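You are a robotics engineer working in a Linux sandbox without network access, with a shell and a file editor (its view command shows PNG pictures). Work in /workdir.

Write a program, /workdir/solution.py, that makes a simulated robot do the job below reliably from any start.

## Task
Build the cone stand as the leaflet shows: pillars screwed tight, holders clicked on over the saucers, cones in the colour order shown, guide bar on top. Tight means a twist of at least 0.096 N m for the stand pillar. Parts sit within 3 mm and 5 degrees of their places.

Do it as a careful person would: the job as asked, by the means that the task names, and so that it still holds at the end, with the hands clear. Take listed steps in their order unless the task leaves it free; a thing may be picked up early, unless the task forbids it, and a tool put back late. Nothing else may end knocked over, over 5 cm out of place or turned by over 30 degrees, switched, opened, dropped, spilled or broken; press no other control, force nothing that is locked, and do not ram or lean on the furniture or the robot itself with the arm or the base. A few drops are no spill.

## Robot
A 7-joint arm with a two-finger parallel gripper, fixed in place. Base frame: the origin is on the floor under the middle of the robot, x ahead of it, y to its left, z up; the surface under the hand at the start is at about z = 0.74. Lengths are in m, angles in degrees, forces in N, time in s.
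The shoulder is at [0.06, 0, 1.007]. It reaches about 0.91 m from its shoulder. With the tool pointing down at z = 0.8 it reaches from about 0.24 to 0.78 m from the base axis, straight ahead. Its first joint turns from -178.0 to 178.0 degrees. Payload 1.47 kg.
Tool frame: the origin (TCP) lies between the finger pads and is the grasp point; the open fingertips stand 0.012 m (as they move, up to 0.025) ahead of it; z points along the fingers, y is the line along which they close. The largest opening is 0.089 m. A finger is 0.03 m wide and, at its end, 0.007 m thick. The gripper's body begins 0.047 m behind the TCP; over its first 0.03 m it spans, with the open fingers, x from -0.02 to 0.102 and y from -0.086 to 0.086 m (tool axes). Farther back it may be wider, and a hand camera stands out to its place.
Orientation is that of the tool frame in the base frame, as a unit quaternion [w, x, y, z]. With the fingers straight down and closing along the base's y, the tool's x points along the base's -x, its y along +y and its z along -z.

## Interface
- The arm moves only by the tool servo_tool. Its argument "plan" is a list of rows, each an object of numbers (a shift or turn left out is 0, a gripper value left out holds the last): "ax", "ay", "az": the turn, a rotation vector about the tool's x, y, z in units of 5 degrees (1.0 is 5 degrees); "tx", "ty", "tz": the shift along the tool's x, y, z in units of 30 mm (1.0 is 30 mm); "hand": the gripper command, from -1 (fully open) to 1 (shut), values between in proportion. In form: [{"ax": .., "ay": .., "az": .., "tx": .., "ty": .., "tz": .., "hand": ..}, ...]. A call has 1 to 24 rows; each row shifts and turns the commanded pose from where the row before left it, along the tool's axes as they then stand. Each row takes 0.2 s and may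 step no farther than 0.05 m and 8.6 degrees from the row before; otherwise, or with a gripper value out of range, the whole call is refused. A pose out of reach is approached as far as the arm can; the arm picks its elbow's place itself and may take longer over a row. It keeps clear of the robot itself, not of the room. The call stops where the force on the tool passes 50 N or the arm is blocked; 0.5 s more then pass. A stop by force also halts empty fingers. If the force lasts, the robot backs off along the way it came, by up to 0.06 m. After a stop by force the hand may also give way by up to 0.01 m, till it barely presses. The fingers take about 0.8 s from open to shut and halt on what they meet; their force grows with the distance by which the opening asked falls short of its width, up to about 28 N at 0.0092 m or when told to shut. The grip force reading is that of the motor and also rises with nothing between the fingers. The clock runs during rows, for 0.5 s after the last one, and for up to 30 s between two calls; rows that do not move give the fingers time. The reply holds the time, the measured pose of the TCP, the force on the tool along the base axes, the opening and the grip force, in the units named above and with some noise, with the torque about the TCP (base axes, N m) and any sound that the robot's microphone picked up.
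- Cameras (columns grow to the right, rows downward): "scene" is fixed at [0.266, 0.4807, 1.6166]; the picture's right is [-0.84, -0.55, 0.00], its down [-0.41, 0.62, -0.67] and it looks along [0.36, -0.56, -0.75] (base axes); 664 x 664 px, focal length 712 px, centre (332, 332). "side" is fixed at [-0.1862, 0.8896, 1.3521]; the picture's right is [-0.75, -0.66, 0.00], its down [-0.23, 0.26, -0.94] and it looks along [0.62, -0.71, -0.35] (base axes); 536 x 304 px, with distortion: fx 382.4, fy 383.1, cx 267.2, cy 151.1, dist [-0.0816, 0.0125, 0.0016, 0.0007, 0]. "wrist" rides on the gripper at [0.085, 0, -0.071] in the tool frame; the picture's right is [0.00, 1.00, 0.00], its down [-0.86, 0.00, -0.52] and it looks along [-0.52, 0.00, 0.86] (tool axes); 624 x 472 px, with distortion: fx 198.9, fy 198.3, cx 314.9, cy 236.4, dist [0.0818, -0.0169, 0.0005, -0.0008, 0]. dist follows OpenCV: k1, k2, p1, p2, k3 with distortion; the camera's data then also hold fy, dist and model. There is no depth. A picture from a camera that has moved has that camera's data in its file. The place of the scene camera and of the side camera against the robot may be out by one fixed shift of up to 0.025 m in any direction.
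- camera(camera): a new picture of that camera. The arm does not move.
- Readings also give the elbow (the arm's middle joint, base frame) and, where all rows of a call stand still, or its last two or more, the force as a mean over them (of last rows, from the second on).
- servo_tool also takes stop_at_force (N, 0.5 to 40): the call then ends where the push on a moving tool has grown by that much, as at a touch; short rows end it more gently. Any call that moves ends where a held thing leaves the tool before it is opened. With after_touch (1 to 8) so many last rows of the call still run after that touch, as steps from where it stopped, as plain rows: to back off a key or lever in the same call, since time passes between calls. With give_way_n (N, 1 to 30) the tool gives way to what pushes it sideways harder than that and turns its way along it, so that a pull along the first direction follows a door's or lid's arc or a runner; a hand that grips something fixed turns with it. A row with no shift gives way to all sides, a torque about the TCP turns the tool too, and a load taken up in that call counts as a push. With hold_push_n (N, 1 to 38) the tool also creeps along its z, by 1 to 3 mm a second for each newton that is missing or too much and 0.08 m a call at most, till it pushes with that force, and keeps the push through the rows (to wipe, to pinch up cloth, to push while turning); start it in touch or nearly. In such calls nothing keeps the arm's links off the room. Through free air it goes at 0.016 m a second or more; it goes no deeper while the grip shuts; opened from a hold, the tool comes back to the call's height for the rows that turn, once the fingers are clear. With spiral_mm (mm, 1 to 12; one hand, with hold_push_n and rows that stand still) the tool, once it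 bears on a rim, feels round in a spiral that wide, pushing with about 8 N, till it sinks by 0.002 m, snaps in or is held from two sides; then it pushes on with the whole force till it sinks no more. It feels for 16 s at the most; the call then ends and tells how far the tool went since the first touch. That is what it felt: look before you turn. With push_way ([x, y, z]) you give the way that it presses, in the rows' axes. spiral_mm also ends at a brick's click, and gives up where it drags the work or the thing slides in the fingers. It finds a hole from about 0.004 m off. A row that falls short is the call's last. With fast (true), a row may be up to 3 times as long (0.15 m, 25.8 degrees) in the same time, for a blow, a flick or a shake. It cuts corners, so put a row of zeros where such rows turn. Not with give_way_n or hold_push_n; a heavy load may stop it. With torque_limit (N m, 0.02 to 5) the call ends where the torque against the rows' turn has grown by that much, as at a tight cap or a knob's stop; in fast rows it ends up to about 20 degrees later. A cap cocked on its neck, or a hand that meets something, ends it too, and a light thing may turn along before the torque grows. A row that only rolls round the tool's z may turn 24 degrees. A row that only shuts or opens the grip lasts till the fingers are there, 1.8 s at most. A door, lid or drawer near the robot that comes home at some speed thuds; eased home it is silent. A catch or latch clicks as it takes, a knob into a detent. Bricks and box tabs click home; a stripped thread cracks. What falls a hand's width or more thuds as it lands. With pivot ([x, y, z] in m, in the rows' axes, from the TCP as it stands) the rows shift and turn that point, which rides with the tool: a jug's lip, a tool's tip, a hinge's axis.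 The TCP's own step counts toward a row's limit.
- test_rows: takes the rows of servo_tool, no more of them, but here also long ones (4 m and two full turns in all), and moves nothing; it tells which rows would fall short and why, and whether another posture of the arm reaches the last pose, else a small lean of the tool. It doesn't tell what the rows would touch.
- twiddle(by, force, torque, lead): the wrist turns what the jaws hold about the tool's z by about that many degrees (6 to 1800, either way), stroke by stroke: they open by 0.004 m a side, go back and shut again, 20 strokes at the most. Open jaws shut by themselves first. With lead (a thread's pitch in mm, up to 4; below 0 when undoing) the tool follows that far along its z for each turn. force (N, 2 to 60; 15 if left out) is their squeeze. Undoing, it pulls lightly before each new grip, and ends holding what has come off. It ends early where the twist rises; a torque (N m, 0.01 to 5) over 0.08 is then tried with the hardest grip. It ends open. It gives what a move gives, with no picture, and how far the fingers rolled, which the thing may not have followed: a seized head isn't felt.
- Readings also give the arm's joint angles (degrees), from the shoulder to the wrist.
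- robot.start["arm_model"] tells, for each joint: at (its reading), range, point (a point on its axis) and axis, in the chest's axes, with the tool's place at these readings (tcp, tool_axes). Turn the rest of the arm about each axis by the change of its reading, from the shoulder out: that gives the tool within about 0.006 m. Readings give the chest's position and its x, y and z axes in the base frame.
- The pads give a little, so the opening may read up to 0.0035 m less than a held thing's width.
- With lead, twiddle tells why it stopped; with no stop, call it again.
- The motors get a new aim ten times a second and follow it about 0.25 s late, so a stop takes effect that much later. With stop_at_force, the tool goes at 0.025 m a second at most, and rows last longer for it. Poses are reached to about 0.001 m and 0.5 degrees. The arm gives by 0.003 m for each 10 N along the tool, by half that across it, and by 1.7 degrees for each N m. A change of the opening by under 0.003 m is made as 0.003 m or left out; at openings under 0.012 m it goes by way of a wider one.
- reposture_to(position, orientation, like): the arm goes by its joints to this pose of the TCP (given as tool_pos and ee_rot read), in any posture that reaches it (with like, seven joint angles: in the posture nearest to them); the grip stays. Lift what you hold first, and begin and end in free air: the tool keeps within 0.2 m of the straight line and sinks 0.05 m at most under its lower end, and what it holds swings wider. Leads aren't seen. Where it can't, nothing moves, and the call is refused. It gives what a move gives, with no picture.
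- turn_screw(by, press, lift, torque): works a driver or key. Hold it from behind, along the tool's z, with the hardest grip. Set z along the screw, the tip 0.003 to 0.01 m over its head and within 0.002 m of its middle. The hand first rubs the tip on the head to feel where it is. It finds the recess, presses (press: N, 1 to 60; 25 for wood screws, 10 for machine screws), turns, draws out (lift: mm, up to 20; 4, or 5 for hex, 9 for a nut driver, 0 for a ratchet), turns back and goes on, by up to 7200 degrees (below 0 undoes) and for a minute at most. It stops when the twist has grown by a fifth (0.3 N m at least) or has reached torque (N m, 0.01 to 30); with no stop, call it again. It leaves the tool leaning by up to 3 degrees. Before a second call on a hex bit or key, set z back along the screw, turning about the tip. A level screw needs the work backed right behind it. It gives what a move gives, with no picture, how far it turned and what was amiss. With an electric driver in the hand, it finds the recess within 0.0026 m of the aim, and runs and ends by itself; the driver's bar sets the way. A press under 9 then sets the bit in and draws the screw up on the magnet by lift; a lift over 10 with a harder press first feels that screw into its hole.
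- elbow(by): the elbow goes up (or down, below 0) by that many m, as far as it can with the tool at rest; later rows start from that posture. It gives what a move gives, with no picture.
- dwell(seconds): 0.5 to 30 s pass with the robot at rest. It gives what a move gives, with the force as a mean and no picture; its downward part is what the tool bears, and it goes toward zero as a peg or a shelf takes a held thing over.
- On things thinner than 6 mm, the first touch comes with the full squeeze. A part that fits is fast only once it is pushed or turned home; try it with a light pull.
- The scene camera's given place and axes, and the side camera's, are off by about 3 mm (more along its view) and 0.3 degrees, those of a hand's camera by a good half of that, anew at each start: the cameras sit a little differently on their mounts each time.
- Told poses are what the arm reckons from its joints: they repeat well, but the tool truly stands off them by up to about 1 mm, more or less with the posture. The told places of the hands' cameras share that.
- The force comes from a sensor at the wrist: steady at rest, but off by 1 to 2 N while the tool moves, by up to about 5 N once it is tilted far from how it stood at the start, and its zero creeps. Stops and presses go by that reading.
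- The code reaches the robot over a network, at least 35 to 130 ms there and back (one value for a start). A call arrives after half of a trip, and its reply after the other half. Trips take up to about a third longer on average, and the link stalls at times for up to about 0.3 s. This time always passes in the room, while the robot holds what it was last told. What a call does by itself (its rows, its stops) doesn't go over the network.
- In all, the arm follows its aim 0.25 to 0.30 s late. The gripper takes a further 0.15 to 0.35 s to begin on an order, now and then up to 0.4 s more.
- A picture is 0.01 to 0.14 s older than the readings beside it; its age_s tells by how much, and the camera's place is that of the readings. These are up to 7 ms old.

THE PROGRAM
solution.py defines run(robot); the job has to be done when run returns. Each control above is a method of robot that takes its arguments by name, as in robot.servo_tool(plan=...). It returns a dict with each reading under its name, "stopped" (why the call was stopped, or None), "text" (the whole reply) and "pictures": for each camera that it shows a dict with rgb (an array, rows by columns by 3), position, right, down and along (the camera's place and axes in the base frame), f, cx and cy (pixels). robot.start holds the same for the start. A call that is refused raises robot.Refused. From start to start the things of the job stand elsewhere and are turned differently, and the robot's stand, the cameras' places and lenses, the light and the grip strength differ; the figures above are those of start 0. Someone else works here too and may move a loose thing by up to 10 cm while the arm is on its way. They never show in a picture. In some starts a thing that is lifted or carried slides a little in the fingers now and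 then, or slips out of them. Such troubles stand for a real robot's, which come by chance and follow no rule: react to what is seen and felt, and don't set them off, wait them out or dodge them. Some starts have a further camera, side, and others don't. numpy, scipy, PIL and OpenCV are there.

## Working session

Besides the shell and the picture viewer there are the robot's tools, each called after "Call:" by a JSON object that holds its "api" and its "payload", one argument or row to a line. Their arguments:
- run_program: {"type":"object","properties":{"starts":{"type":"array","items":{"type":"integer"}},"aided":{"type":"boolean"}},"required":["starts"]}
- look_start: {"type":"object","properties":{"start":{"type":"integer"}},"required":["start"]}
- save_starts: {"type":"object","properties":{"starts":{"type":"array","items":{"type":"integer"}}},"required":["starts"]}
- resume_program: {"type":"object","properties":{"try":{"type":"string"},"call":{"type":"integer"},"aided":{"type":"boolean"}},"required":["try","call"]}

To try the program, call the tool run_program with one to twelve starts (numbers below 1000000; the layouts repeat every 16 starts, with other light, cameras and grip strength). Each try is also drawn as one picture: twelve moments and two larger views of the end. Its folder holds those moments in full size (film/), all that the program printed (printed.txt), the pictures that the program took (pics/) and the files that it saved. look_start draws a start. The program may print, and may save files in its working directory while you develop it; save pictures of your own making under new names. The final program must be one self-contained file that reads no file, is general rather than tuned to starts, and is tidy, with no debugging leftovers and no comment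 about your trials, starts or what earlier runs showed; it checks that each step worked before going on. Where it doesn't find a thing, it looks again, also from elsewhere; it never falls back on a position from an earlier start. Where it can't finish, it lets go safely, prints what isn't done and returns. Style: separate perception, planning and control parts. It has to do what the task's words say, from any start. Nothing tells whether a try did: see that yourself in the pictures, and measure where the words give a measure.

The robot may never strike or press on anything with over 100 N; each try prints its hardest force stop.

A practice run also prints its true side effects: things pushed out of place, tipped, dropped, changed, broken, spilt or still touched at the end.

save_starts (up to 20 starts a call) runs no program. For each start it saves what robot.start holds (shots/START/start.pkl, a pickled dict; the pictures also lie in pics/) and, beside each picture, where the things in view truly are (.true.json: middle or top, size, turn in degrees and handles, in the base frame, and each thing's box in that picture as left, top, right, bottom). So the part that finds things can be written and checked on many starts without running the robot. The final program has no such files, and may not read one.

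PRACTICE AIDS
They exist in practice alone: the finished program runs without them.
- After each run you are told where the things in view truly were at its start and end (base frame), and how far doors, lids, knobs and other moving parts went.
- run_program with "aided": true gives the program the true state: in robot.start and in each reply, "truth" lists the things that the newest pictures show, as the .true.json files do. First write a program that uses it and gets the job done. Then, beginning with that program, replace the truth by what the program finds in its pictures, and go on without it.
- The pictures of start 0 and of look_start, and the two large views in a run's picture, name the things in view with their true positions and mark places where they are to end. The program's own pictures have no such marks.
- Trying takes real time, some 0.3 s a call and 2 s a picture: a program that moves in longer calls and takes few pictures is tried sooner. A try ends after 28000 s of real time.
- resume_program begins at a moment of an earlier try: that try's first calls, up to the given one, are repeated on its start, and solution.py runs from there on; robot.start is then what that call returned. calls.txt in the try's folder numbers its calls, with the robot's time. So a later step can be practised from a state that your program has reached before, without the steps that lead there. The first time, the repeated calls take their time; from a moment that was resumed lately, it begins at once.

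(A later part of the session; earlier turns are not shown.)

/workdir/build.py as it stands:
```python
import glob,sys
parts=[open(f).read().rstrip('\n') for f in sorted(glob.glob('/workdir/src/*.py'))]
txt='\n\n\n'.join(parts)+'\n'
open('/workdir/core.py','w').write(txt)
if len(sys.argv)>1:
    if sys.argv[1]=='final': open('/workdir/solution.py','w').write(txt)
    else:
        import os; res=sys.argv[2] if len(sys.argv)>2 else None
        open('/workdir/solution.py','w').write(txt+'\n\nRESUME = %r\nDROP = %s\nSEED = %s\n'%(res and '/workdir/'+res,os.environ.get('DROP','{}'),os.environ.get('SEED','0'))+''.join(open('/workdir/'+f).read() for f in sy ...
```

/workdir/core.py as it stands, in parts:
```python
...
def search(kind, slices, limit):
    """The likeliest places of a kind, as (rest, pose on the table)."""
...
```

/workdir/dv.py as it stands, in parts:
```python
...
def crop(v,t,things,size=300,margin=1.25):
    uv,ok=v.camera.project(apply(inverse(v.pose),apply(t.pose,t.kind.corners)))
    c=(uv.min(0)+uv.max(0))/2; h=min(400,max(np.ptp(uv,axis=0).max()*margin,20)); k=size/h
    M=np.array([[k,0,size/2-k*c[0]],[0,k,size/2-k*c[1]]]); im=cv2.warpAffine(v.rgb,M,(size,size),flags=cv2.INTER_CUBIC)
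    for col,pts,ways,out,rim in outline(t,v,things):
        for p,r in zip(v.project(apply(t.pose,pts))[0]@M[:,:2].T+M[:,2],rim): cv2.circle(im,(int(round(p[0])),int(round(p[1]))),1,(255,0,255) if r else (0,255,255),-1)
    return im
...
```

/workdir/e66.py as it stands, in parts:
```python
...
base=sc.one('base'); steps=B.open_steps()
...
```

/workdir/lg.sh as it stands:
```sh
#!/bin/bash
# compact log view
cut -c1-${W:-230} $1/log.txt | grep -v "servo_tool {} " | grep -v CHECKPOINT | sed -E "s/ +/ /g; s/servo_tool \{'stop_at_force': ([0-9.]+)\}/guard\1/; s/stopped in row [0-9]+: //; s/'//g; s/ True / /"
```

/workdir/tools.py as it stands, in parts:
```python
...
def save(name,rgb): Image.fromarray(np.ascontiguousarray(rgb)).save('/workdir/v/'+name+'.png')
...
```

Call:
{"api": "run_program", "payload": {
  "starts": [100,101,102,103,104,105]
}}

```text
start 100: the program ran to its end; ended at 1625 s after 755 calls; force stops 0; side effects: none; picture: runs/048_start100/film.png
truly, at the start (base frame, m): cone stand base middle [0.671, 0.009, 0.774], turned -85.0 degrees; cone saucer middle [0.506, 0.195, 0.754], turned -98.0 degrees; overlocker cone middle [0.744, 0.378, 0.799], turned 120.0 degrees; cone saucer middle [0.617, 0.25, 0.755], turned 90.0 degrees; overlocker cone middle [0.389, 0.284, 0.763], turned 94.0 degrees; cone saucer middle [0.712, 0.25, 0.755], turned 90.0 degrees; overlocker cone middle [0.623, 0.386, 0.799], turned -103.0 degrees; thread guide bar middle [0.617, -0.355, 0.761], turned 0.0 degrees; stand pillar middle [0.637, -0.285, 0.839], turned 90.0 degrees; stand pillar middle [0.717, -0.285, 0.839], turned 90.0 degrees; cone holder middle [0.507, -0.144, 0.755], turned -16.0 degrees; cone holder middle [0.588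, -0.286, 0.764], turned -51.0 degrees; cone holder middle [0.677, -0.223, 0.764], turned 28.0 degrees; cone parts board middle [0.617, 0.3, 0.744], turned -90.0 degrees
truly, at the end (base frame, m): cone stand base middle [0.671, 0.009, 0.774], turned -86.0 degrees; cone saucer middle [0.682, -0.065, 0.762], turned 149.0 degrees; overlocker cone middle [0.671, 0.085, 0.81], turned 141.0 degrees; cone saucer middle [0.67, 0.084, 0.762], turned 116.0 degrees; overlocker cone middle [0.677, 0.009, 0.81], turned -109.0 degrees; cone saucer middle [0.675, 0.01, 0.762], turned 29.0 degrees; overlocker cone middle [0.682, -0.065, 0.81], turned 104.0 degrees; thread guide bar middle [0.676, 0.01, 0.925], turned -85.0 degrees; stand pillar middle [0.686, -0.118, 0.846], turned -122.0 degrees; stand pillar middle [0.666, 0.137, 0.846], turned 102.0 degrees; cone holder middle [0.67, 0.084, 0.785], turned 127.0 degrees; cone holder middle [0.682, -0.065, 0.785], turned -128.0 degrees; cone holder middle [0.676, 0.009, 0.785], turned -112.0 degrees; cone stand leaflet middle [0.862, 0.011, 0.873], turned -90.0 degrees
The cone stand is built.

start 101: the program ran to its end; ended at 1001 s after 451 calls; force stops 0; side effects: none; picture: runs/048_start101/film.png
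truly, at the start (base frame, m): cone stand base middle [0.556, -0.03, 0.774], turned 175.0 degrees; cone saucer middle [0.475, 0.096, 0.754], turned 56.0 degrees; overlocker cone middle [0.734, 0.297, 0.799], turned -2.0 degrees; cone saucer middle [0.617, 0.15, 0.755], turned 90.0 degrees; overlocker cone middle [0.497, 0.21, 0.799], turned -18.0 degrees; cone saucer middle [0.723, 0.209, 0.755], turned 61.0 degrees; overlocker cone middle [0.617, 0.25, 0.799], turned 90.0 degrees; thread guide bar middle [0.617, -0.455, 0.761], turned 0.0 degrees; stand pillar middle [0.637, -0.385, 0.839], turned 90.0 degrees; stand pillar middle [0.717, -0.385, 0.839], turned 90.0 degrees; cone holder middle [0.668, -0.298, 0.764], turned -66.0 degrees; cone holder middle [0.511, -0.197, 0.755], turned -163.0 degrees; cone holder middle [0.62, -0.22, 0.755], turned 66.0 degrees; pillar parts board middle [0.617, -0.38, 0.749], turned -90.0 degrees
truly, at the end (base frame, m): cone stand base middle [0.556, -0.031, 0.774], turned 175.0 degrees; cone saucer middle [0.481, -0.03, 0.762], turned 39.0 degrees; overlocker cone middle [0.631, -0.044, 0.81], turned -61.0 degrees; cone saucer middle [0.631, -0.043, 0.762], turned 100.0 degrees; overlocker cone middle [0.555, -0.036, 0.81], turned -33.0 degrees; cone saucer middle [0.556, -0.036, 0.762], turned 37.0 degrees; overlocker cone middle [0.482, -0.029, 0.81], turned 61.0 degrees; thread guide bar middle [0.556, -0.037, 0.925], turned -5.0 degrees; stand pillar middle [0.683, -0.048, 0.846], turned 152.0 degrees; stand pillar middle [0.428, -0.024, 0.846], turned 90.0 degrees; cone holder middle [0.481, -0.029, 0.785], turned -89.0 degrees; cone holder middle [0.63, -0.043, 0.785], turned -16.0 degrees; cone holder middle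 [0.555, -0.036, 0.785], turned -115.0 degrees; cone stand leaflet middle [0.862, -0.089, 0.873], turned -90.0 degrees; cone parts board middle [0.617, 0.2, 0.744], turned -90.0 degrees
The cone stand is built.

start 102: the program ran to its end; ended at 2039 s after 1145 calls; force stops 0; side effects: none; picture: runs/048_start102/film.png
truly, at the start (base frame, m): cone stand base middle [0.568, 0.001, 0.774], turned 161.0 degrees; cone saucer middle [0.521, 0.269, 0.755], turned 107.0 degrees; overlocker cone middle [0.76, 0.417, 0.799], turned 159.0 degrees; cone saucer middle [0.617, 0.3, 0.755], turned 90.0 degrees; overlocker cone middle [0.389, 0.374, 0.763], turned -91.0 degrees; cone saucer middle [0.712, 0.3, 0.755], turned 90.0 degrees; overlocker cone middle [0.587, 0.433, 0.799], turned 72.0 degrees; thread guide bar middle [0.624, -0.298, 0.761], turned 1.0 degrees; stand pillar middle [0.643, -0.228, 0.839], turned 91.0 degrees; stand pillar middle [0.723, -0.227, 0.839], turned 91.0 degrees; cone holder middle [0.563, -0.237, 0.764], turned -124.0 degrees; cone holder middle [0.588, -0.168, 0.764], turned 3.0 degrees; cone holder middle [0.688, -0.174, 0.764], turned 90.0 degrees; pillar parts board middle [0.623, -0.223, 0.749], turned -89.0 degrees
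truly, at the end (base frame, m): cone stand base middle [0.568, 0.001, 0.774], turned 161.0 degrees; cone saucer middle [0.565, -0.003, 0.762], turned 73.0 degrees; overlocker cone middle [0.637, -0.029, 0.81], turned 124.0 degrees; cone saucer middle [0.637, -0.029, 0.762], turned 88.0 degrees; overlocker cone middle [0.567, -0.003, 0.81], turned 18.0 degrees; cone saucer middle [0.496, 0.02, 0.762], turned -177.0 degrees; overlocker cone middle [0.496, 0.02, 0.81], turned 164.0 degrees; thread guide bar middle [0.566, -0.004, 0.925], turned -19.0 degrees; stand pillar middle [0.445, 0.038, 0.846], turned -145.0 degrees; stand pillar middle [0.687, -0.045, 0.846], turned 95.0 degrees; cone holder middle [0.637, -0.028, 0.785], turned 121.0 degrees; cone holder middle [0.566, -0.004, 0.785], turned 134.0 degrees; cone holder middle [0.495, 0.02, 0.785], turned 42.0 degrees; cone stand leaflet middle [0.866, 0.07, 0.873], turned -89.0 degrees; pillar parts board middle [0.623, -0.223, 0.749], turned -89.0 degrees
The cone stand is built.

start 103: the program ran to its end; ended at 1064 s after 503 calls; force stops 0; side effects: none; picture: runs/048_start103/film.png
truly, at the start (base frame, m): cone stand base middle [0.557, 0.048, 0.774], turned 5.0 degrees; cone saucer middle [0.521, 0.221, 0.755], turned 158.0 degrees; overlocker cone middle [0.746, 0.373, 0.799], turned -123.0 degrees; cone saucer middle [0.617, 0.25, 0.755], turned 90.0 degrees; overlocker cone middle [0.487, 0.335, 0.799], turned -132.0 degrees; cone saucer middle [0.712, 0.25, 0.755], turned 90.0 degrees; overlocker cone middle [0.618, 0.456, 0.775], turned 4.0 degrees; thread guide bar middle [0.617, -0.355, 0.761], turned 0.0 degrees; stand pillar middle [0.637, -0.285, 0.839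], turned 90.0 degrees; stand pillar middle [0.717, -0.285, 0.839], turned 90.0 degrees; cone holder middle [0.495, -0.266, 0.764], turned -87.0 degrees; cone holder middle [0.606, -0.183, 0.764], turned 39.0 degrees; cone holder middle [0.566, -0.259, 0.764], turned 73.0 degrees; cone parts board middle [0.617, 0.3, 0.744], turned -90.0 degrees; blue sample shorts middle [0.599, 0.543, 0.769], its own corners (two of the hem, then the upper outer ends) [[0.558, 0.503, 0.741], [0.685, 0.531, 0.742], [0.65, 0.581, 0.741], [0.514, 0.59, 0.741]], the middle of its top edge [0.603, 0.651, 0.743], 24% lying open
truly, at the end (base frame, m): cone stand base middle [0.558, 0.049, 0.774], turned 5.0 degrees; cone saucer middle [0.632, 0.061, 0.762], turned 77.0 degrees; overlocker cone middle [0.484, 0.048, 0.81], turned 78.0 degrees; cone saucer middle [0.483, 0.047, 0.762], turned -153.0 degrees; overlocker cone middle [0.559, 0.054, 0.81], turned -180.0 degrees; cone saucer middle [0.557, 0.055, 0.762], turned 89.0 degrees; overlocker cone middle [0.633, 0.061, 0.81], turned -169.0 degrees; thread guide bar middle [0.558, 0.053, 0.925], turned 5.0 degrees; stand pillar middle [0.43, 0.042, 0.846], turned 100.0 degrees; stand pillar middle [0.685, 0.065, 0.846], turned 104.0 degrees; cone holder middle [0.632, 0.06, 0.785], turned -34.0 degrees; cone holder middle [0.483, 0.047, 0.785], turned 126.0 degrees; cone holder middle [0.557, 0.054, 0.785], turned 135.0 degrees; cone stand leaflet middle [0.862, 0.01, 0.873], turned -90.0 degrees; cone parts board middle [0.617, 0.3, 0.744], turned -90.0 degrees
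The cone stand is built.

start 104: the program ran to its end; ended at 1185 s after 514 calls; force stops 1, the hardest at 50 N; side effects: none; picture: runs/048_start104/film.png
truly, at the start (base frame, m): cone stand base middle [0.557, -0.019, 0.774], turned -88.0 degrees; cone saucer middle [0.529, 0.222, 0.755], turned 170.0 degrees; overlocker cone middle [0.744, 0.326, 0.799], turned -64.0 degrees; cone saucer middle [0.688, 0.154, 0.755], turned 1.0 degrees; overlocker cone middle [0.428, 0.403, 0.763], turned 33.0 degrees; cone saucer middle [0.709, 0.232, 0.755], turned -81.0 degrees; overlocker cone middle [0.617, 0.3, 0.799], turned 90.0 degrees; thread guide bar middle [0.617, -0.405, 0.761], turned 0.0 degrees; stand pillar middle [0.637, -0.335, 0.839], turned 90.0 degrees; stand pillar middle [0.717, -0.335, 0.839], turned 90.0 degrees; cone holder middle [0.592, -0.199, 0.755], turned 116.0 degrees; cone holder middle [0.504, -0.192, 0.755], turned 103.0 degrees; cone holder middle [0.565, -0.289, 0.764], turned 115.0 degrees; cone parts board middle [0.617, 0.25, 0.744], turned -90.0 degrees; blue sample shorts middle [0.6, 0.493, 0.771], its own corners (two of the hem, then the upper outer ends) [[0.558, 0.453, 0.741], [0.685, 0.481, 0.742], [0.65, 0.53, 0.741], [0.514, 0.54, 0.741]], the middle of its top edge [0.603, 0.601, 0.744], 23% lying open
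truly, at the end (base frame, m): cone stand base middle [0.557, -0.019, 0.774], turned -88.0 degrees; cone saucer middle [0.56, 0.056, 0.762], turned -153.0 degrees; overlocker cone middle [0.561, 0.056, 0.81], turned -42.0 degrees; cone saucer middle [0.563, -0.094, 0.762], turned 34.0 degrees; overlocker cone middle [0.562, -0.018, 0.81], turned -14.0 degrees; cone saucer middle [0.562, -0.018, 0.762], turned -158.0 degrees; overlocker cone middle [0.564, -0.094, 0.81], turned -56.0 degrees; thread guide bar middle [0.562, -0.018, 0.925], turned -88.0 degrees; stand pillar middle [0.558, 0.109, 0.846], turned 173.0 degrees; stand pillar middle [0.566, -0.147, 0.846], turned 83.0 degrees; cone holder middle [0.564, -0.094, 0.785], turned -75.0 degrees; cone holder middle [0.562, -0.019, 0.785], turned -32.0 degrees; cone holder middle [0.559, 0.056, 0.785], turned -118.0 degrees; cone stand leaflet middle [0.862, -0.04, 0.873], turned -90.0 degrees; cone parts board middle [0.617, 0.25, 0.744], turned -90.0 degrees
The cone stand is built.

start 105: the program ran to its end; ended at 1257 s after 543 calls; force stops 0; side effects: none; picture: runs/048_start105/film.png
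truly, at the start (base frame, m): cone stand base middle [0.681, -0.036, 0.774], turned -85.0 degrees; cone saucer middle [0.484, 0.176, 0.755], turned 108.0 degrees; overlocker cone middle [0.722, 0.335, 0.799], turned 69.0 degrees; cone saucer middle [0.609, 0.224, 0.755], turned 178.0 degrees; overlocker cone middle [0.389, 0.289, 0.763], turned -88.0 degrees; cone saucer middle [0.712, 0.2, 0.755], turned 90.0 degrees; overlocker cone middle [0.571, 0.345, 0.799], turned 26.0 degrees; thread guide bar middle [0.617, -0.405, 0.761], turned 0.0 degrees; stand pillar middle [0.637, -0.335, 0.839], turned 90.0 degrees; stand pillar middle [0.717, -0.335, 0.839], turned 90.0 degrees; cone holder middle [0.558, -0.281, 0.764], turned 36.0 degrees; cone holder middle [0.502, -0.176, 0.755], turned 49.0 degrees; cone holder middle [0.711, -0.243, 0.764], turned -4.0 degrees; pillar parts board middle [0.617, -0.33, 0.749], turned -90.0 degrees
truly, at the end (base frame, m): cone stand base middle [0.681, -0.036, 0.774], turned -85.0 degrees; cone saucer middle [0.686, -0.035, 0.762], turned 45.0 degrees; overlocker cone middle [0.682, 0.04, 0.81], turned 121.0 degrees; cone saucer middle [0.681, 0.039, 0.762], turned -140.0 degrees; overlocker cone middle [0.688, -0.036, 0.81], turned 144.0 degrees; cone saucer middle [0.692, -0.111, 0.762], turned 57.0 degrees; overlocker cone middle [0.692, -0.111, 0.81], turned -124.0 degrees; thread guide bar middle [0.686, -0.035, 0.925], turned -85.0 degrees; stand pillar middle [0.676, 0.092, 0.846], turned 160.0 degrees; stand pillar middle [0.696, -0.164, 0.846], turned 85.0 degrees; cone holder middle [0.686, -0.036, 0.785], turned -127.0 degrees; cone holder middle [0.68, 0.039, 0.785], turned -51.0 degrees; cone holder middle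 [0.692, -0.111, 0.785], turned 63.0 degrees; cone stand leaflet middle [0.862, -0.039, 0.873], turned -90.0 degrees
The cone stand is built.
```

```bash
cd /workdir; ls runs/048_start100 runs/048_start100/film; cat runs/048_start102/printed.txt; python -c "
from PIL import Image
print(Image.open('runs/048_start100/film.png').size)"
```

```text
runs/048_start100:
calls.txt
film
film.png
pics
printed.txt
solution.py

runs/048_start100/film:
00_0s.png
01_42s.png
02_90s.png
03_147s.png
04_219s.png
05_306s.png
06_380s.png
07_652s.png
08_862s.png
09_1069s.png
10_1472s.png
11_1625s.png
The cone stand is built.
(1280, 1000)
```

View /workdir/runs/048_start102/film.png

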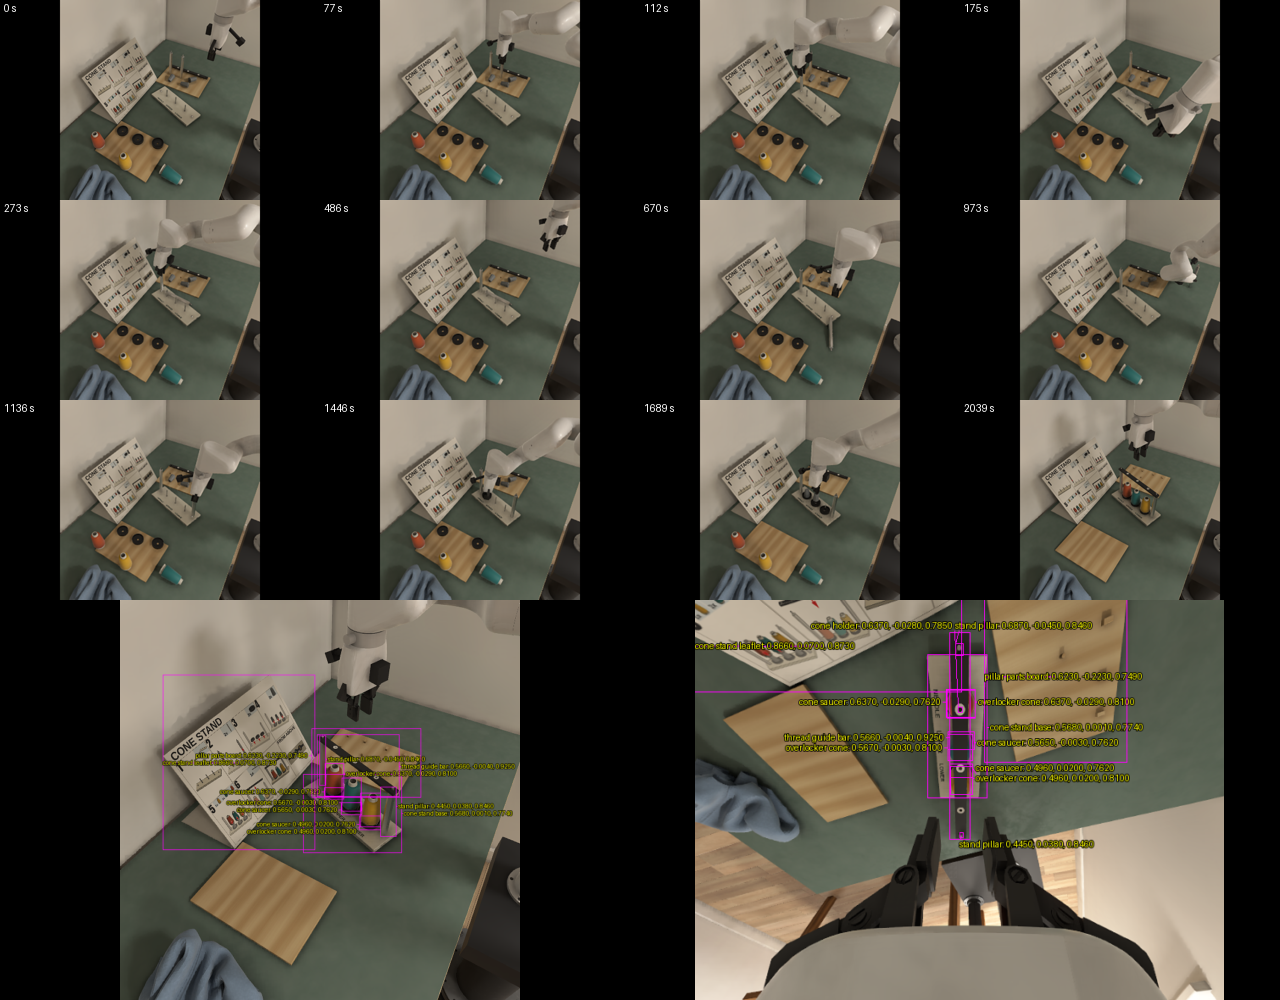

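```bash
cd /workdir && head -5 runs/048_start102/calls.txt | cut -c1-250; awk '{print}' runs/048_start102/calls.txt | sed -n '95,100p' | cut -c1-250; ls runs/048_start102/pics | wc -l; ls runs/048_start102/pics | head; python - <<'EOF'
from PIL import Image
import glob
ims=[]
for s in range(100,106):
    f=sorted(glob.glob(f'runs/048_start{s}/film/*.png'))[-1]
    im=Image.open(f); print(f,im.size); ims.append(im)
EOF
```

```text
1 4.0 s reposture_to
2 6.5 s servo_tool
3 6.6 s camera
4 9.3 s servo_tool
5 9.4 s camera
95 155.4 s servo_tool
96 157.2 s servo_tool
97 158.2 s servo_tool
98 159.1 s servo_tool
99 160.8 s servo_tool
100 161.8 s servo_tool
374
000_scene.json
000_scene.png
000_side.json
000_side.png
000_wrist.json
000_wrist.png
004_wrist.json
004_wrist.png
006_wrist.json
006_wrist.png
runs/048_start100/film/11_1625s.png (640, 400)
runs/048_start101/film/11_1001s.png (640, 400)
runs/048_start102/film/11_2039s.png (640, 400)
runs/048_start103/film/11_1064s.png (640, 400)
runs/048_start104/film/11_1185s.png (640, 400)
runs/048_start105/film/11_1257s.png (640, 400)
```

```bash
cd /workdir && cat > ends.py <<'EOF'
import sys,glob
from PIL import Image,ImageDraw
runs=[r for a in sys.argv[1:] for r in sorted(glob.glob(f'runs/{a}*'))]
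W=330; out=Image.new('RGB',(W*3,W*((len(runs)+2)//3)))
for i,r in enumerate(runs):
    im=Image.open(sorted(glob.glob(r+'/film/*.png'))[-1]).convert('RGB').crop((190,50,460,320)).resize((W,W),Image.LANCZOS)
    ImageDraw.Draw(im).text((4,4),r[5:],fill=(255,255,0)); out.paste(im,(W*(i%3),W*(i//3)))
out.save('v/ends.png')
EOF
python ends.py 048
```

```text
(no output)
```

View /workdir/v/ends.png

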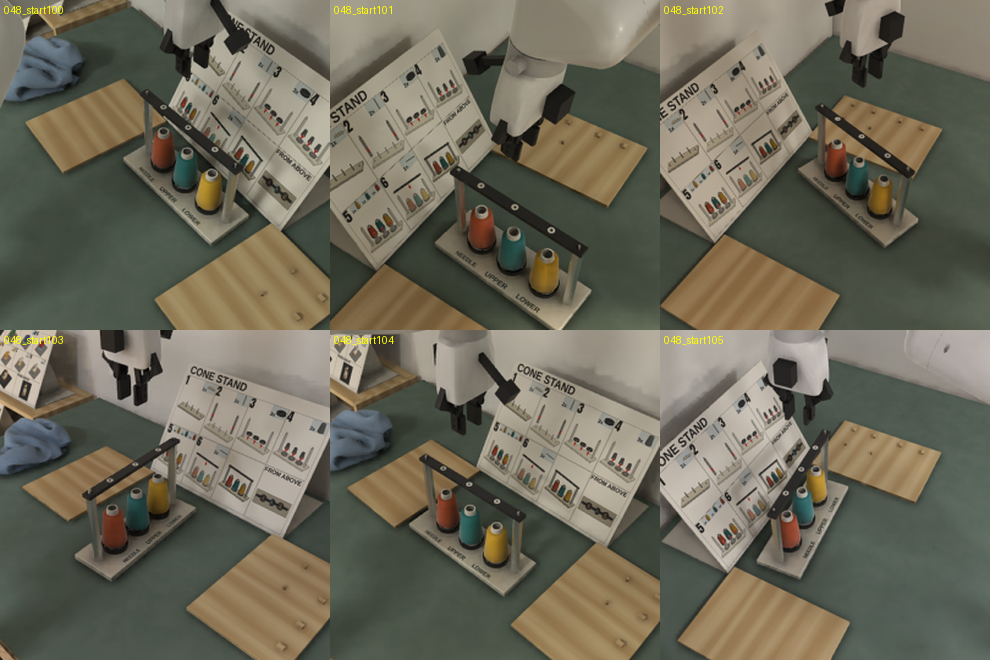

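```bash
cd /workdir && cp solution.py final_v1.py && python build.py dev.py
```

```text
(no output)
```

Call:
{"api": "run_program", "payload": {
  "starts": [100,102],
  "aided": true
}}

```text
start 100: the program ran to its end; ended at 1023 s after 441 calls; force stops 0; side effects: none; picture: runs/049_start100/film.png
truly, at the start (base frame, m): cone stand base middle [0.671, 0.009, 0.774], turned -85.0 degrees; cone saucer middle [0.506, 0.195, 0.754], turned -98.0 degrees; overlocker cone middle [0.744, 0.378, 0.799], turned 120.0 degrees; cone saucer middle [0.617, 0.25, 0.755], turned 90.0 degrees; overlocker cone middle [0.389, 0.284, 0.763], turned 94.0 degrees; cone saucer middle [0.712, 0.25, 0.755], turned 90.0 degrees; overlocker cone middle [0.623, 0.386, 0.799], turned -103.0 degrees; thread guide bar middle [0.617, -0.355, 0.761], turned 0.0 degrees; stand pillar middle [0.637, -0.285, 0.839], turned 90.0 degrees; stand pillar middle [0.717, -0.285, 0.839], turned 90.0 degrees; cone holder middle [0.507, -0.144, 0.755], turned -16.0 degrees; cone holder middle [0.588, -0.286, 0.764], turned -51.0 degrees; cone holder middle [0.677, -0.223, 0.764], turned 28.0 degrees; cone parts board middle [0.617, 0.3, 0.744], turned -90.0 degrees
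truly, at the end (base frame, m): cone stand base middle [0.671, 0.01, 0.774], turned -86.0 degrees; cone saucer middle [0.681, -0.064, 0.762], turned -45.0 degrees; overlocker cone middle [0.67, 0.086, 0.81], turned 140.0 degrees; cone saucer middle [0.67, 0.084, 0.762], turned 115.0 degrees; overlocker cone middle [0.676, 0.01, 0.81], turned -67.0 degrees; cone saucer middle [0.676, 0.011, 0.762], turned 28.0 degrees; overlocker cone middle [0.683, -0.066, 0.81], turned 178.0 degrees; thread guide bar middle [0.675, 0.01, 0.925], turned -86.0 degrees; stand pillar middle [0.666, 0.138, 0.846], turned 174.0 degrees; stand pillar middle [0.685, -0.118, 0.846], turned 88.0 degrees; cone holder middle [0.67, 0.085, 0.785], turned 125.0 degrees; cone holder middle [0.681, -0.065, 0.785], turned 7.0 degrees; cone holder middle [0.676, 0.01, 0.785], turned -113.0 degrees; cone stand leaflet middle [0.862, 0.011, 0.873], turned -90.0 degrees
274 T stopped in row 12: the held thing left the tool; t
The cone stand is built.
end 441 {}

start 102: the program ran to its end; ended at 1222 s after 558 calls; force stops 0; side effects: none; picture: runs/049_start102/film.png
truly, at the start (base frame, m): cone stand base middle [0.568, 0.001, 0.774], turned 161.0 degrees; cone saucer middle [0.521, 0.269, 0.755], turned 107.0 degrees; overlocker cone middle [0.76, 0.417, 0.799], turned 159.0 degrees; cone saucer middle [0.617, 0.3, 0.755], turned 90.0 degrees; overlocker cone middle [0.389, 0.374, 0.763], turned -91.0 degrees; cone saucer middle [0.712, 0.3, 0.755], turned 90.0 degrees; overlocker cone middle [0.587, 0.433, 0.799], turned 72.0 degrees; thread guide bar middle [0.624, -0.298, 0.761], turned 1.0 degrees; stand pillar middle [0.643, -0.228, 0.839], turned 91.0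 degrees; stand pillar middle [0.723, -0.227, 0.839], turned 91.0 degrees; cone holder middle [0.563, -0.237, 0.764], turned -124.0 degrees; cone holder middle [0.588, -0.168, 0.764], turned 3.0 degrees; cone holder middle [0.688, -0.174, 0.764], turned 90.0 degrees; pillar parts board middle [0.623, -0.223, 0.749], turned -89.0 degrees
truly, at the end (base frame, m): cone stand base middle [0.569, 0.001, 0.774], turned 161.0 degrees; cone saucer middle [0.567, -0.005, 0.762], turned 19.0 degrees; overlocker cone middle [0.638, -0.028, 0.81], turned 75.0 degrees; cone saucer middle [0.638, -0.029, 0.762], turned 87.0 degrees; overlocker cone middle [0.567, -0.004, 0.81], turned 22.0 degrees; cone saucer middle [0.496, 0.021, 0.762], turned -163.0 degrees; overlocker cone middle [0.496, 0.021, 0.81], turned 164.0 degrees; thread guide bar middle [0.567, -0.003, 0.925], turned -19.0 degrees; stand pillar middle [0.688, -0.046, 0.846], turned 93.0 degrees; stand pillar middle [0.446, 0.038, 0.846], turned 103.0 degrees; cone holder middle [0.638, -0.028, 0.785], turned 118.0 degrees; cone holder middle [0.567, -0.004, 0.785], turned 127.0 degrees; cone holder middle [0.496, 0.021, 0.785], turned 81.0 degrees; cone stand leaflet middle [0.866, 0.07, 0.873], turned -89.0 degrees; pillar parts board middle [0.623, -0.223, 0.749], turned -89.0 degrees
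112 T the pillar did not go on
166 T stopped in row 5: the held thing left the tool; th
191 T stopped in row 10: the held thing left the tool; t
460 T stopped in row 6: the held thing left the tool; th
The cone stand is built.
end 558 {}
```

```bash
cd /workdir && W=170 ./lg.sh runs/049_start102 | awk '$1>=78 && $1<=200' | grep -v "guard\|ends " | cut -c1-150 | head -90
```

```text
 79 244.2 lowered, left 12.3 mm, xy off [ 0.4 -0.1]
 83 248.5 lowered, left 12.4 mm, xy off [0.3 0.3]
 87 252.8 lowered, left 12.4 mm, xy off [0.6 0.3]
 91 257.2 lowered, left 12.2 mm, xy off [ 0.8 -0.1]
 95 261.6 lowered, left 12.4 mm, xy off [0.6 0.9]
 100 266.8 lowered, left 12.3 mm, xy off [-0.3 0.2]
 103 270.3 lowered, left 12.1 mm, xy off [ 0.4 -0.3]
 106 273.8 lowered, left 12.2 mm, xy off [0.4 0.3]
 109 277.3 lowered, left 12.1 mm, xy off [0.2 0.3]
 112 281.5 lowered, left 2.9 mm, xy off [ 0.4 -0.4]
 112 281.5 TROUBLE the pillar did not go on
 115 285.9 v21 held s0.30 pillar m0.33 err [-1.6 -0.5 -2.8] tilt 8/7 <- [ 3.4 0.3 -1.2] tilt 0/7
 115 285.9 v21 track base m0.55 err [ 0.7 0.1 -0.2] tilt 0/0 yaw -0.1
 116 288.7 lowered, left -0.4 mm, xy off [0.1 0.2]
 117 288.7 v22 held s0.24 pillar m0.26 err [-0.8 -0.7 -2.7] tilt 0/1 <- [-0.8 -0.7 -2.7] tilt 0/1
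 117 288.7 v22 track base m0.57 err [ 0.7 -0. -0.2] tilt 0/0 yaw -0.1
 122 294.8 lowered, left 9.8 mm, xy off [0.9 0.4]
 126 299.5 lowered, left 5.9 mm, xy off [-0.3 -0.4]
 131 304.9 v23 track base m0.57 err [ 0. -0.3 -0.2] tilt 0/0 yaw -0.1
 132 310.0 lowered, left -1.5 mm, xy off [0.1 0.4]
 133 371.8 twiddle {by: 1800, force: 15, torque: 0.13, lead: 1.25} [0.4462, 0.0382, 0.9011] F [0.7, -0.1, 0.0] w 0.0264 J2 -11 J3 19 J7 157 fingers ro
 134 415.6 twiddle {by: 1800, force: 15, torque: 0.13, lead: 1.25} [0.4463, 0.0383, 0.8997] F [1.0, -0.1, 0.0] w 0.0264 J2 -11 J3 2 J7 -8 fingers roll
 136 417.5 v24 track base m0.56 err [ 0. 0.1 -0.2] tilt 0/0 yaw -0.1
 136 417.5 PICK saucer [0.617 0.3 0.755] mount cost 1.9 lean 7 w 0.058
 139 428.8 v25 refine saucer m0.55 err [ 0.5 0. -0. ] tilt 0/0
 141 430.7 v26 refine saucer m0.49 err [0.6 0.1 0. ] tilt 0/0
 144 436.1 lowered, left 0.2 mm, xy off [0.7 0.5]
 147 441.0 v27 held s0.26 saucer m0.24 err [ 0.4 0.1 -0.4] tilt 0/0 <- [ 0.4 0.1 -0.4] tilt 0/0
 149 446.3 v28 held s0.28 saucer m0.30 err [ 0.5 -0.1 -0.5] tilt 0/0 <- [ 0.5 -0. -0.6] tilt 0/0
 149 446.3 v28 track base m0.44 err [ 0.1 0.1 -0.3] tilt 0/0 yaw -0.2
 150 449.1 lowered, left -0.7 mm, xy off [-0.4 -0.6]
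 152 450.0 v29 held s0.30 saucer m0.38 err [ 0.5 -0.3 0.3] tilt 0/0 <- [ 0.5 -0.3 0.2] tilt 0/0
 152 450.0 v29 track base m0.47 err [-0. 0. -0.3] tilt 0/0 yaw -0.2
 153 455.6 lowered, left 3.4 mm, xy off [ 0.6 -0.5]
 156 458.7 v30 track base m0.48 err [-0. -0. -0.3] tilt 0/0 yaw -0.2
 156 458.7 v30 seated saucer m0.30 err [0.7 0.1 0.1] tilt 0/0
 156 458.7 PICK saucer [0.521 0.269 0.755] mount cost 1.1 lean 0 w 0.058
 159 468.1 v31 refine saucer m0.42 err [ 0.6 0.4 -0.1] tilt 0/0
 161 470.0 v32 refine saucer m0.34 err [ 0.6 0.2 -0. ] tilt 0/0
 162 473.7 lowered, left 0.0 mm, xy off [-0.4 0.4]
 165 478.3 v33 held s0.25 saucer m0.25 err [0.3 0.2 0. ] tilt 0/0 <- [ 0.2 0.3 -0. ] tilt 0/0
 166 480.5 TROUBLE a move was stopped: the held thing left the tool; the commanded pose is now the measured one
 180 504.2 STOCK v34-39 missing [] base 0.48
 180 504.2 saucer m0.73 err [ 0.2 -0.1 -0. ] tilt 0/0 [0.712 0.3 0.755]
 180 504.2 saucer m0.35 err [ 0.2 -0.1 -0.2] tilt 0/0 [0.548 0.203 0.746]
 180 504.2 PICK saucer [0.548 0.203 0.746] mount cost 1.2 lean 0 w 0.058
 184 524.8 v40 refine saucer m0.35 err [ 0.4 0.4 -0.2] tilt 0/0
 186 526.7 v41 refine saucer m0.34 err [ 0.3 0.5 -0.2] tilt 0/0
 187 530.4 lowered, left 0.6 mm, xy off [-0.8 0.1]
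 190 535.3 v42 held s0.34 saucer m0.45 err [ 0.5 -0. 1.1] tilt 0/0 <- [ 0.3 -0.3 0.1] tilt 0/0
 191 538.2 TROUBLE a move was stopped: the held thing left the tool; the commanded pose is now the measured one
```

```bash
cd /workdir && W=190 ./lg.sh runs/049_start102 | awk '$1>=20 && $1<=80' | grep -v "ends " | cut -c1-160 | head -60; sed -n '/def peck/,/def shove/p' src/f_control.py
```

```text
 22 67.4 v10 refine pillar m0.42 err [0.1 0. 0.1] tilt 0/0
 24 69.3 v11 refine pillar m0.42 err [ 0.1 -0.1 0.1] tilt 0/0
 26 74.0 guard4.0 [0.6434, -0.228, 0.8935] F [0.2, -0.2, 0.1] w 0.0372 J2 36 J3 -23 J7 -30 
 26 74.0 lowered, left -0.6 mm, xy off [0.3 0.2]
 28 78.3 guard5.0 [0.6435, -0.2279, 0.9334] F [0.3, -0.2, -1.2] w 0.0168 J2 34 J3 -23 J7 -29 
 29 78.3 v12 held s0.29 pillar m0.36 err [0.3 0.1 0.8] tilt 0/0 <- [0.3 0.1 0.8] tilt 0/0
 31 81.7 v13 held s0.35 pillar m0.44 err [0.1 0.1 0.4] tilt 0/0 <- [0.1 0.1 0.4] tilt 0/0
 31 81.7 v13 track base m0.47 err [-0.7 -0.1 -0.1] tilt 0/0 yaw -0.1
 32 84.6 guard4.0 [0.687, -0.0455, 0.9171] F [0.3, 0.1, -1.1] w 0.0168 J2 35 J3 -19 J7 -6 
 32 84.6 lowered, left -0.3 mm, xy off [0.3 0.2]
 33 84.6 v14 held s0.31 pillar m0.36 err [-0.1 -0.4 0.5] tilt 0/0 <- [-0.1 -0.5 0.5] tilt 0/0
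 33 84.6 v14 track base m0.48 err [-0.8 -0. -0.1] tilt 0/0 yaw -0.1
 34 86.0 guard5.0 [0.6872, -0.0453, 0.9248] F [0.4, -0.1, -1.3] w 0.0168 J2 35 J3 -19 J7 -6 
 38 90.7 guard4.0 [0.6866, -0.0493, 0.9098] F [0.2, -0.2, 0.5] w 0.0168 J2 35 J3 -19 J7 -6 TOUCH
 38 90.7 lowered, left 12.4 mm, xy off [0.3 0.3]
 39 91.8 guard5.0 [0.6856, -0.0496, 0.917] F [0.1, -0.1, -1.3] w 0.0168 J2 35 J3 -19 J7 -6 
 41 94.4 guard4.0 [0.688, -0.0459, 0.9058] F [0.7, 0.0, 0.4] w 0.0168 J2 36 J3 -18 J7 -6 TOUCH
 41 94.4 lowered, left 8.4 mm, xy off [ 1.4 -0.2]
 43 159.8 twiddle {by: 1800, force: 15, torque: 0.13, lead: 1.25} [0.688, -0.0458, 0.9024] F [0.0, -0.1, 0.2] w 0.026 J2 39 J3 -35 J7 168 fingers rolled: 1080.0
 44 195.7 twiddle {by: 1800, force: 15, torque: 0.13, lead: 1.25} [0.6878, -0.0459, 0.9007] F [0.6, 0.0, 0.0] w 0.0264 J2 36 J3 -21 J7 105 fingers rolled: 298.0
 46 197.5 v15 track base m0.28 err [ 1. -0.9 -0.2] tilt 0/0 yaw -0.2
 46 197.5 PICK pillar [ 0.723 -0.227 0.839] mount cost 0.5 lean 7 w 0.017
 49 203.6 v16 refine pillar m0.43 err [ 0.2 -0.2 0.1] tilt 0/0
 51 205.5 v17 refine pillar m0.44 err [ 0.1 -0.3 0.1] tilt 0/0
 52 209.2 guard4.0 [0.7228, -0.2269, 0.893] F [0.0, -0.2, -0.1] w 0.0372 J2 47 J3 -3 J7 -22 
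 52 209.2 lowered, left -1.1 mm, xy off [-0.3 0.4]
 54 213.5 guard5.0 [0.7222, -0.2271, 0.9326] F [0.3, -0.3, -1.5] w 0.0172 J2 46 J3 -3 J7 -21 
 55 213.5 v18 held s0.35 pillar m0.44 err [-0.6 -0.2 0.6] tilt 0/0 <- [-0.6 -0.2 0.7] tilt 0/0
 58 220.3 v19 held s0.32 pillar m0.38 err [ 0.1 -0.5 -0.1] tilt 0/0 <- [ 0.1 -0.4 -0.1] tilt 0/0
 58 220.3 v19 track base m0.51 err [ 0.9 -0.1 -0.2] tilt 0/0 yaw -0.1
 59 223.3 guard4.0 [0.4452, 0.0379, 0.9166] F [0.3, -0.2, -0.9] w 0.0172 J2 -17 J3 9 J7 -7 
 59 223.3 lowered, left -0.2 mm, xy off [-0.8 -0.2]
 61 224.2 v20 held s0.27 pillar m0.33 err [-0.3 -0.7 0.6] tilt 0/0 <- [-0.3 -0.7 0.6] tilt 0/0
 61 224.2 v20 track base m0.55 err [ 0.8 -0. -0.2] tilt 0/0 yaw -0.1
 65 228.2 guard5.0 [0.4457, 0.038, 0.9236] F [0.2, -0.4, -0.9] w 0.0172 J2 -18 J3 8 J7 -8 
 68 232.0 guard4.0 [0.4471, 0.0343, 0.9092] F [0.2, -0.4, 0.6] w 0.0168 J2 -16 J3 8 J7 -8 TOUCH
 68 232.0 lowered, left 12.5 mm, xy off [0.6 0.1]
 69 233.1 guard5.0 [0.4468, 0.034, 0.9162] F [0.0, -0.5, -1.4] w 0.0168 J2 -17 J3 8 J7 -8 
 73 237.2 guard4.0 [0.4461, 0.0378, 0.9091] F [0.3, -0.1, 0.5] w 0.0168 J2 -16 J3 8 J7 -8 TOUCH
 73 237.2 lowered, left 12.4 mm, xy off [ 0.3 -0.3]
 74 238.3 guard5.0 [0.446, 0.0377, 0.9163] F [0.2, -0.4, -0.9] w 0.0168 J2 -17 J3 8 J7 -8 
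 76 240.7 guard4.0 [0.4456, 0.0389, 0.9092] F [0.5, -0.5, -0.3] w 0.0168 J2 -16 J3 8 J7 -8 TOUCH
 76 240.7 lowered, left 12.5 mm, xy off [ 0.3 -0.2]
 77 241.8 guard5.0 [0.4456, 0.0389, 0.9161] F [0.5, -0.7, -1.5] w 0.0168 J2 -17 J3 8 J7 -8 
 79 244.2 guard4.0 [0.4468, 0.0371, 0.909] F [0.3, -0.6, -0.1] w 0.0168 J2 -16 J3 8 J7 -8 TOUCH
 79 244.2 lowered, left 12.3 mm, xy off [ 0.4 -0.1]
 80 245.2 guard5.0 [0.4463, 0.0371, 0.9159] F [0.5, -0.6, -1.1] w 0.0168 J2 -17 J3 8 J7 -8 
    def peck(self, goal):
        """Comes down towards a pose afresh from a little higher; returns the height still left."""
        self.lift(0.007)
        self.align(shift(z=self.tool[2, 3] - goal[2, 3]) @ goal)
        return self.lower(goal)

    def rise(self, height):
        """Goes straight up by that much, or as far as the arm reaches."""
        self.move([lifted(self.tool, self.tool[2, 3] + height)], 0.012)

    def lift(self, height):
        """Like rise, with a part in the hand; comes back down if something holds the part back."""
        start = self.tool
        stop = self.follow([lifted(start, start[2, 3] + height)], 0.004, stop_at_force=MOST_PULL)
        if stop and "force" in stop:
            self.lower(start)
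            raise Caught("the part is held back")
        if stop not in (None, OUT_OF_REACH):
            raise Trouble("a move was stopped: " + stop)

    def climb(self, height):
        """Goes straight up to a height, even where a joint at its limit turns the tool on the way."""
        for _ in range(8):
            rise = height - self.tool[2, 3]
            if rise < 0.005 or self.follow([shift(z=rise) @ self.tool], 0.025) != OUT_OF_REACH:
                break

    def shove(self, way):
```

```bash
cd /workdir && cat > seq.py <<'EOF'
import sys,itertools
r=sys.argv[1]; L=[l.split() for l in open(r+'/calls.txt')]
t0,t1=(float(sys.argv[2]),float(sys.argv[3])) if len(sys.argv)>2 else (0,1e9)
out=[]
for k,g in itertools.groupby([l for l in L if t0<=float(l[1])<=t1],key=lambda l:l[3]):
    g=list(g); out.append({'servo_tool':'s%d'%len(g),'camera':'C%s@%.0f'%(g[-1][0],float(g[-1][1]))}.get(k,k[:4].upper()+str(len(g))))
print(' '.join(out))
EOF
python seq.py runs/048_start102 60 1200; echo; python seq.py runs/048_start100 60 900
```

```text
s2 C22@70 s1 C24@72 s3 C28@80 s1 C30@84 s1 C32@87 s72 C105@169 s1 C107@172 s1 C109@175 s1 C111@178 s1 C113@182 s1 C115@186 s2 C118@220 s1 C120@222 s5 C126@232 s1 C128@234 s4 C133@240 s59 C193@309 s2 C196@312 s17 C214@333 s1 TWID2 s1 C219@439 s3 C223@448 s1 C225@451 s1 C227@454 s1 C229@457 s1 C231@461 s1 C233@465 s1 REPO1 s2 C238@492 s1 C240@493 s4 C245@502 s2 REPO1 s2 C251@516 s4 C256@522 s130 C387@669 s2 TWID5 s2 C397@691 s1 C399@694 s1 C401@697 s1 C403@700 s1 C405@704 s1 C407@708 s3 C411@734 s1 C413@736 s5 C419@746 s4 C424@755 s1 C426@758 s1 C428@761 s1 C430@764 s1 C432@768 s1 C434@773 s1 REPO1 s3 C440@804 s1 C442@806 s3 C446@814 s2 C449@822 s4 C454@828 s57 C512@899 s4 C517@905 s40 REPO1 s2 C561@964 s4 C566@969 s7 C574@982 s1 C576@985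 s1 C578@988 s1 C580@991 s1 C582@995 s1 C584@1000 s1 REPO1 s2 C589@1023 s1 C591@1025 s3 C595@1033 s1 C597@1037 s4 C602@1042 s65 C668@1118 s1 C670@1121 s40 C711@1172 s1 C713@1175 s4 C718@1183 s1 C720@1186 s1 C722@1189 s1 C724@1192 s1 C726@1196 s1

s3 C23@72 s1 C25@74 s6 C32@85 s4 C37@97 s1 C39@100 s1 C41@102 s1 C43@105 s1 C45@110 s1 C47@114 s1 C49@147 s1 C51@150 s1 C53@153 s1 C55@156 s1 C57@160 s1 C59@164 s1 C61@169 s1 C63@173 s1 C65@177 s2 C68@212 s1 C70@214 s4 C75@222 s2 C78@230 s4 C83@235 s132 C216@377 s1 C218@380 s26 C245@411 s2 TWID2 s1 C251@525 s2 C254@532 s1 C256@535 s1 C258@538 s1 C260@540 s1 C262@544 s1 C264@548 s2 C267@584 s1 C269@586 s3 C273@594 s4 C278@603 s1 C280@606 s1 C282@609 s1 C284@612 s1 C286@616 s1 C288@620 s1 REPO1 s2 C293@660 s1 C295@662 s3 C299@670 s2 C302@678 s2 C305@682 s14 C320@702 s3 TWID2 s1 C327@808 s3 C331@822 s1 C333@823 s3 C337@832 s2 C340@838 s1 C342@841 s6 C349@851 s2 C352@862 s1 C354@864 s4 C359@873 s2 C362@881 s3 C366@885 s3 C370@893 s1
```

```bash
cd /workdir && for s in 101 103 104 105; do python seq.py runs/048_start$s 60 520 | cut -c1-330; done; cat > e67.py <<'EOF'
import glob,re,sys
for r in sorted(glob.glob('runs/04[0-9]*/log.txt')+glob.glob('runs/03[5-9]*/log.txt')):
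    L=open(r).read().split('\n'); cur=None
    for l in L:
        if 'held' in l and 'pillar' in l and ' err ' in l: held=re.search(r'err (\[.*?\]) tilt (\S+)',l); cur=[]
        elif 'track base' in l and cur==[]: base=re.search(r'err (\[.*?\])',l)
        elif 'lowered, left' in l and cur is not None: cur.append(float(re.search(r'left (\S+)',l).group(1)))
        elif ('twiddle' in l or 'TROUBLE' in l or 'track base' in l) and cur and len(cur)>1:
            print(r[5:17],re.sub(' +',' ',held.group(1)),held.group(2),re.sub(' +',' ',base.group(1)),len(cur)-1,'FAIL' if 'TROUBLE' in l else 'ok',cur[0],cur[-1]); cur=None
        elif 'PICK' in l: cur=None
EOF
python e67.py | tail -70
```

```text
s3 C23@70 s1 C25@71 s4 C30@80 s1 C32@85 s3 C36@90 s11 TWID2 s1 C51@202 s2 C54@208 s1 C56@209 s6 C63@220 s2 C66@226 s1 C68@229 s14 C83@245 s2 TWID2 s1 C89@352 s1 REPO1 s2 C94@369 s1 C96@370 s3 C100@379 s1 C102@383 s1 C104@386 s3 C108@394 s2 C111@405 s1 C113@407 s6 C120@418 s1 C122@422 s1 C124@425 s3 C128@433 s2 C131@441 s1 C133@4
s1 REPO1 s2 C24@75 s1 C26@77 s6 C33@87 s1 C35@92 s1 C37@95 s12 TWID2 s1 C53@215 s3 C57@222 s1 C59@224 s6 C66@234 s1 C68@238 s1 C70@240 s59 C130@306 s1 C132@309 s15 C148@325 s2 TWID2 s1 C154@431 s2 C157@444 s1 C159@446 s3 C163@454 s1 C165@459 s2 C168@463 s3 C172@472 s2 C175@481 s1 C177@483 s4 C182@492 s1 C184@496 s1 C186@499 s3 C
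s1 REPO1 s2 C24@76 s1 C26@78 s3 C30@86 s1 C32@91 s1 C34@94 s13 TWID2 s1 C51@216 s2 C54@222 s1 C56@223 s3 C60@231 s1 C62@235 s4 C67@240 s16 C84@258 s1 TWID2 s1 C89@370 s2 C92@384 s1 C94@386 s3 C98@394 s2 C101@401 s4 C106@406 s6 C113@417 s2 C116@428 s1 C118@430 s3 C122@438 s1 C124@442 s2 C127@446 s3 C131@454 s2 C134@461 s1 C136@46
s3 C23@69 s1 C25@71 s4 C30@79 s2 C33@87 s1 C35@90 s10 TWID2 s1 C49@211 s2 C52@217 s1 C54@218 s3 C58@226 s1 C60@230 s1 C62@232 s10 C73@246 s1 TWID2 s1 C78@349 s3 C82@363 s1 C84@365 s3 C88@373 s2 C91@380 s1 C93@383 s3 C97@392 s2 C100@402 s1 C102@404 s8 C111@421 s1 C113@424 s1 C115@427 s1 C117@430 s1 C119@434 s1 C121@438 s3 C125@45Traceback (most recent call last):
  File "/workdir/e67.py", line 9, in <module>
    print(r[5:17],re.sub(' +',' ',held.group(1)),held.group(2),re.sub(' +',' ',base.group(1)),len(cur)-1,'FAIL' if 'TROUBLE' in l else 'ok',cur[0],cur[-1]); cur=None
                                                                               ^^^^
NameError: name 'base' is not defined. Did you mean: 'False'?
```

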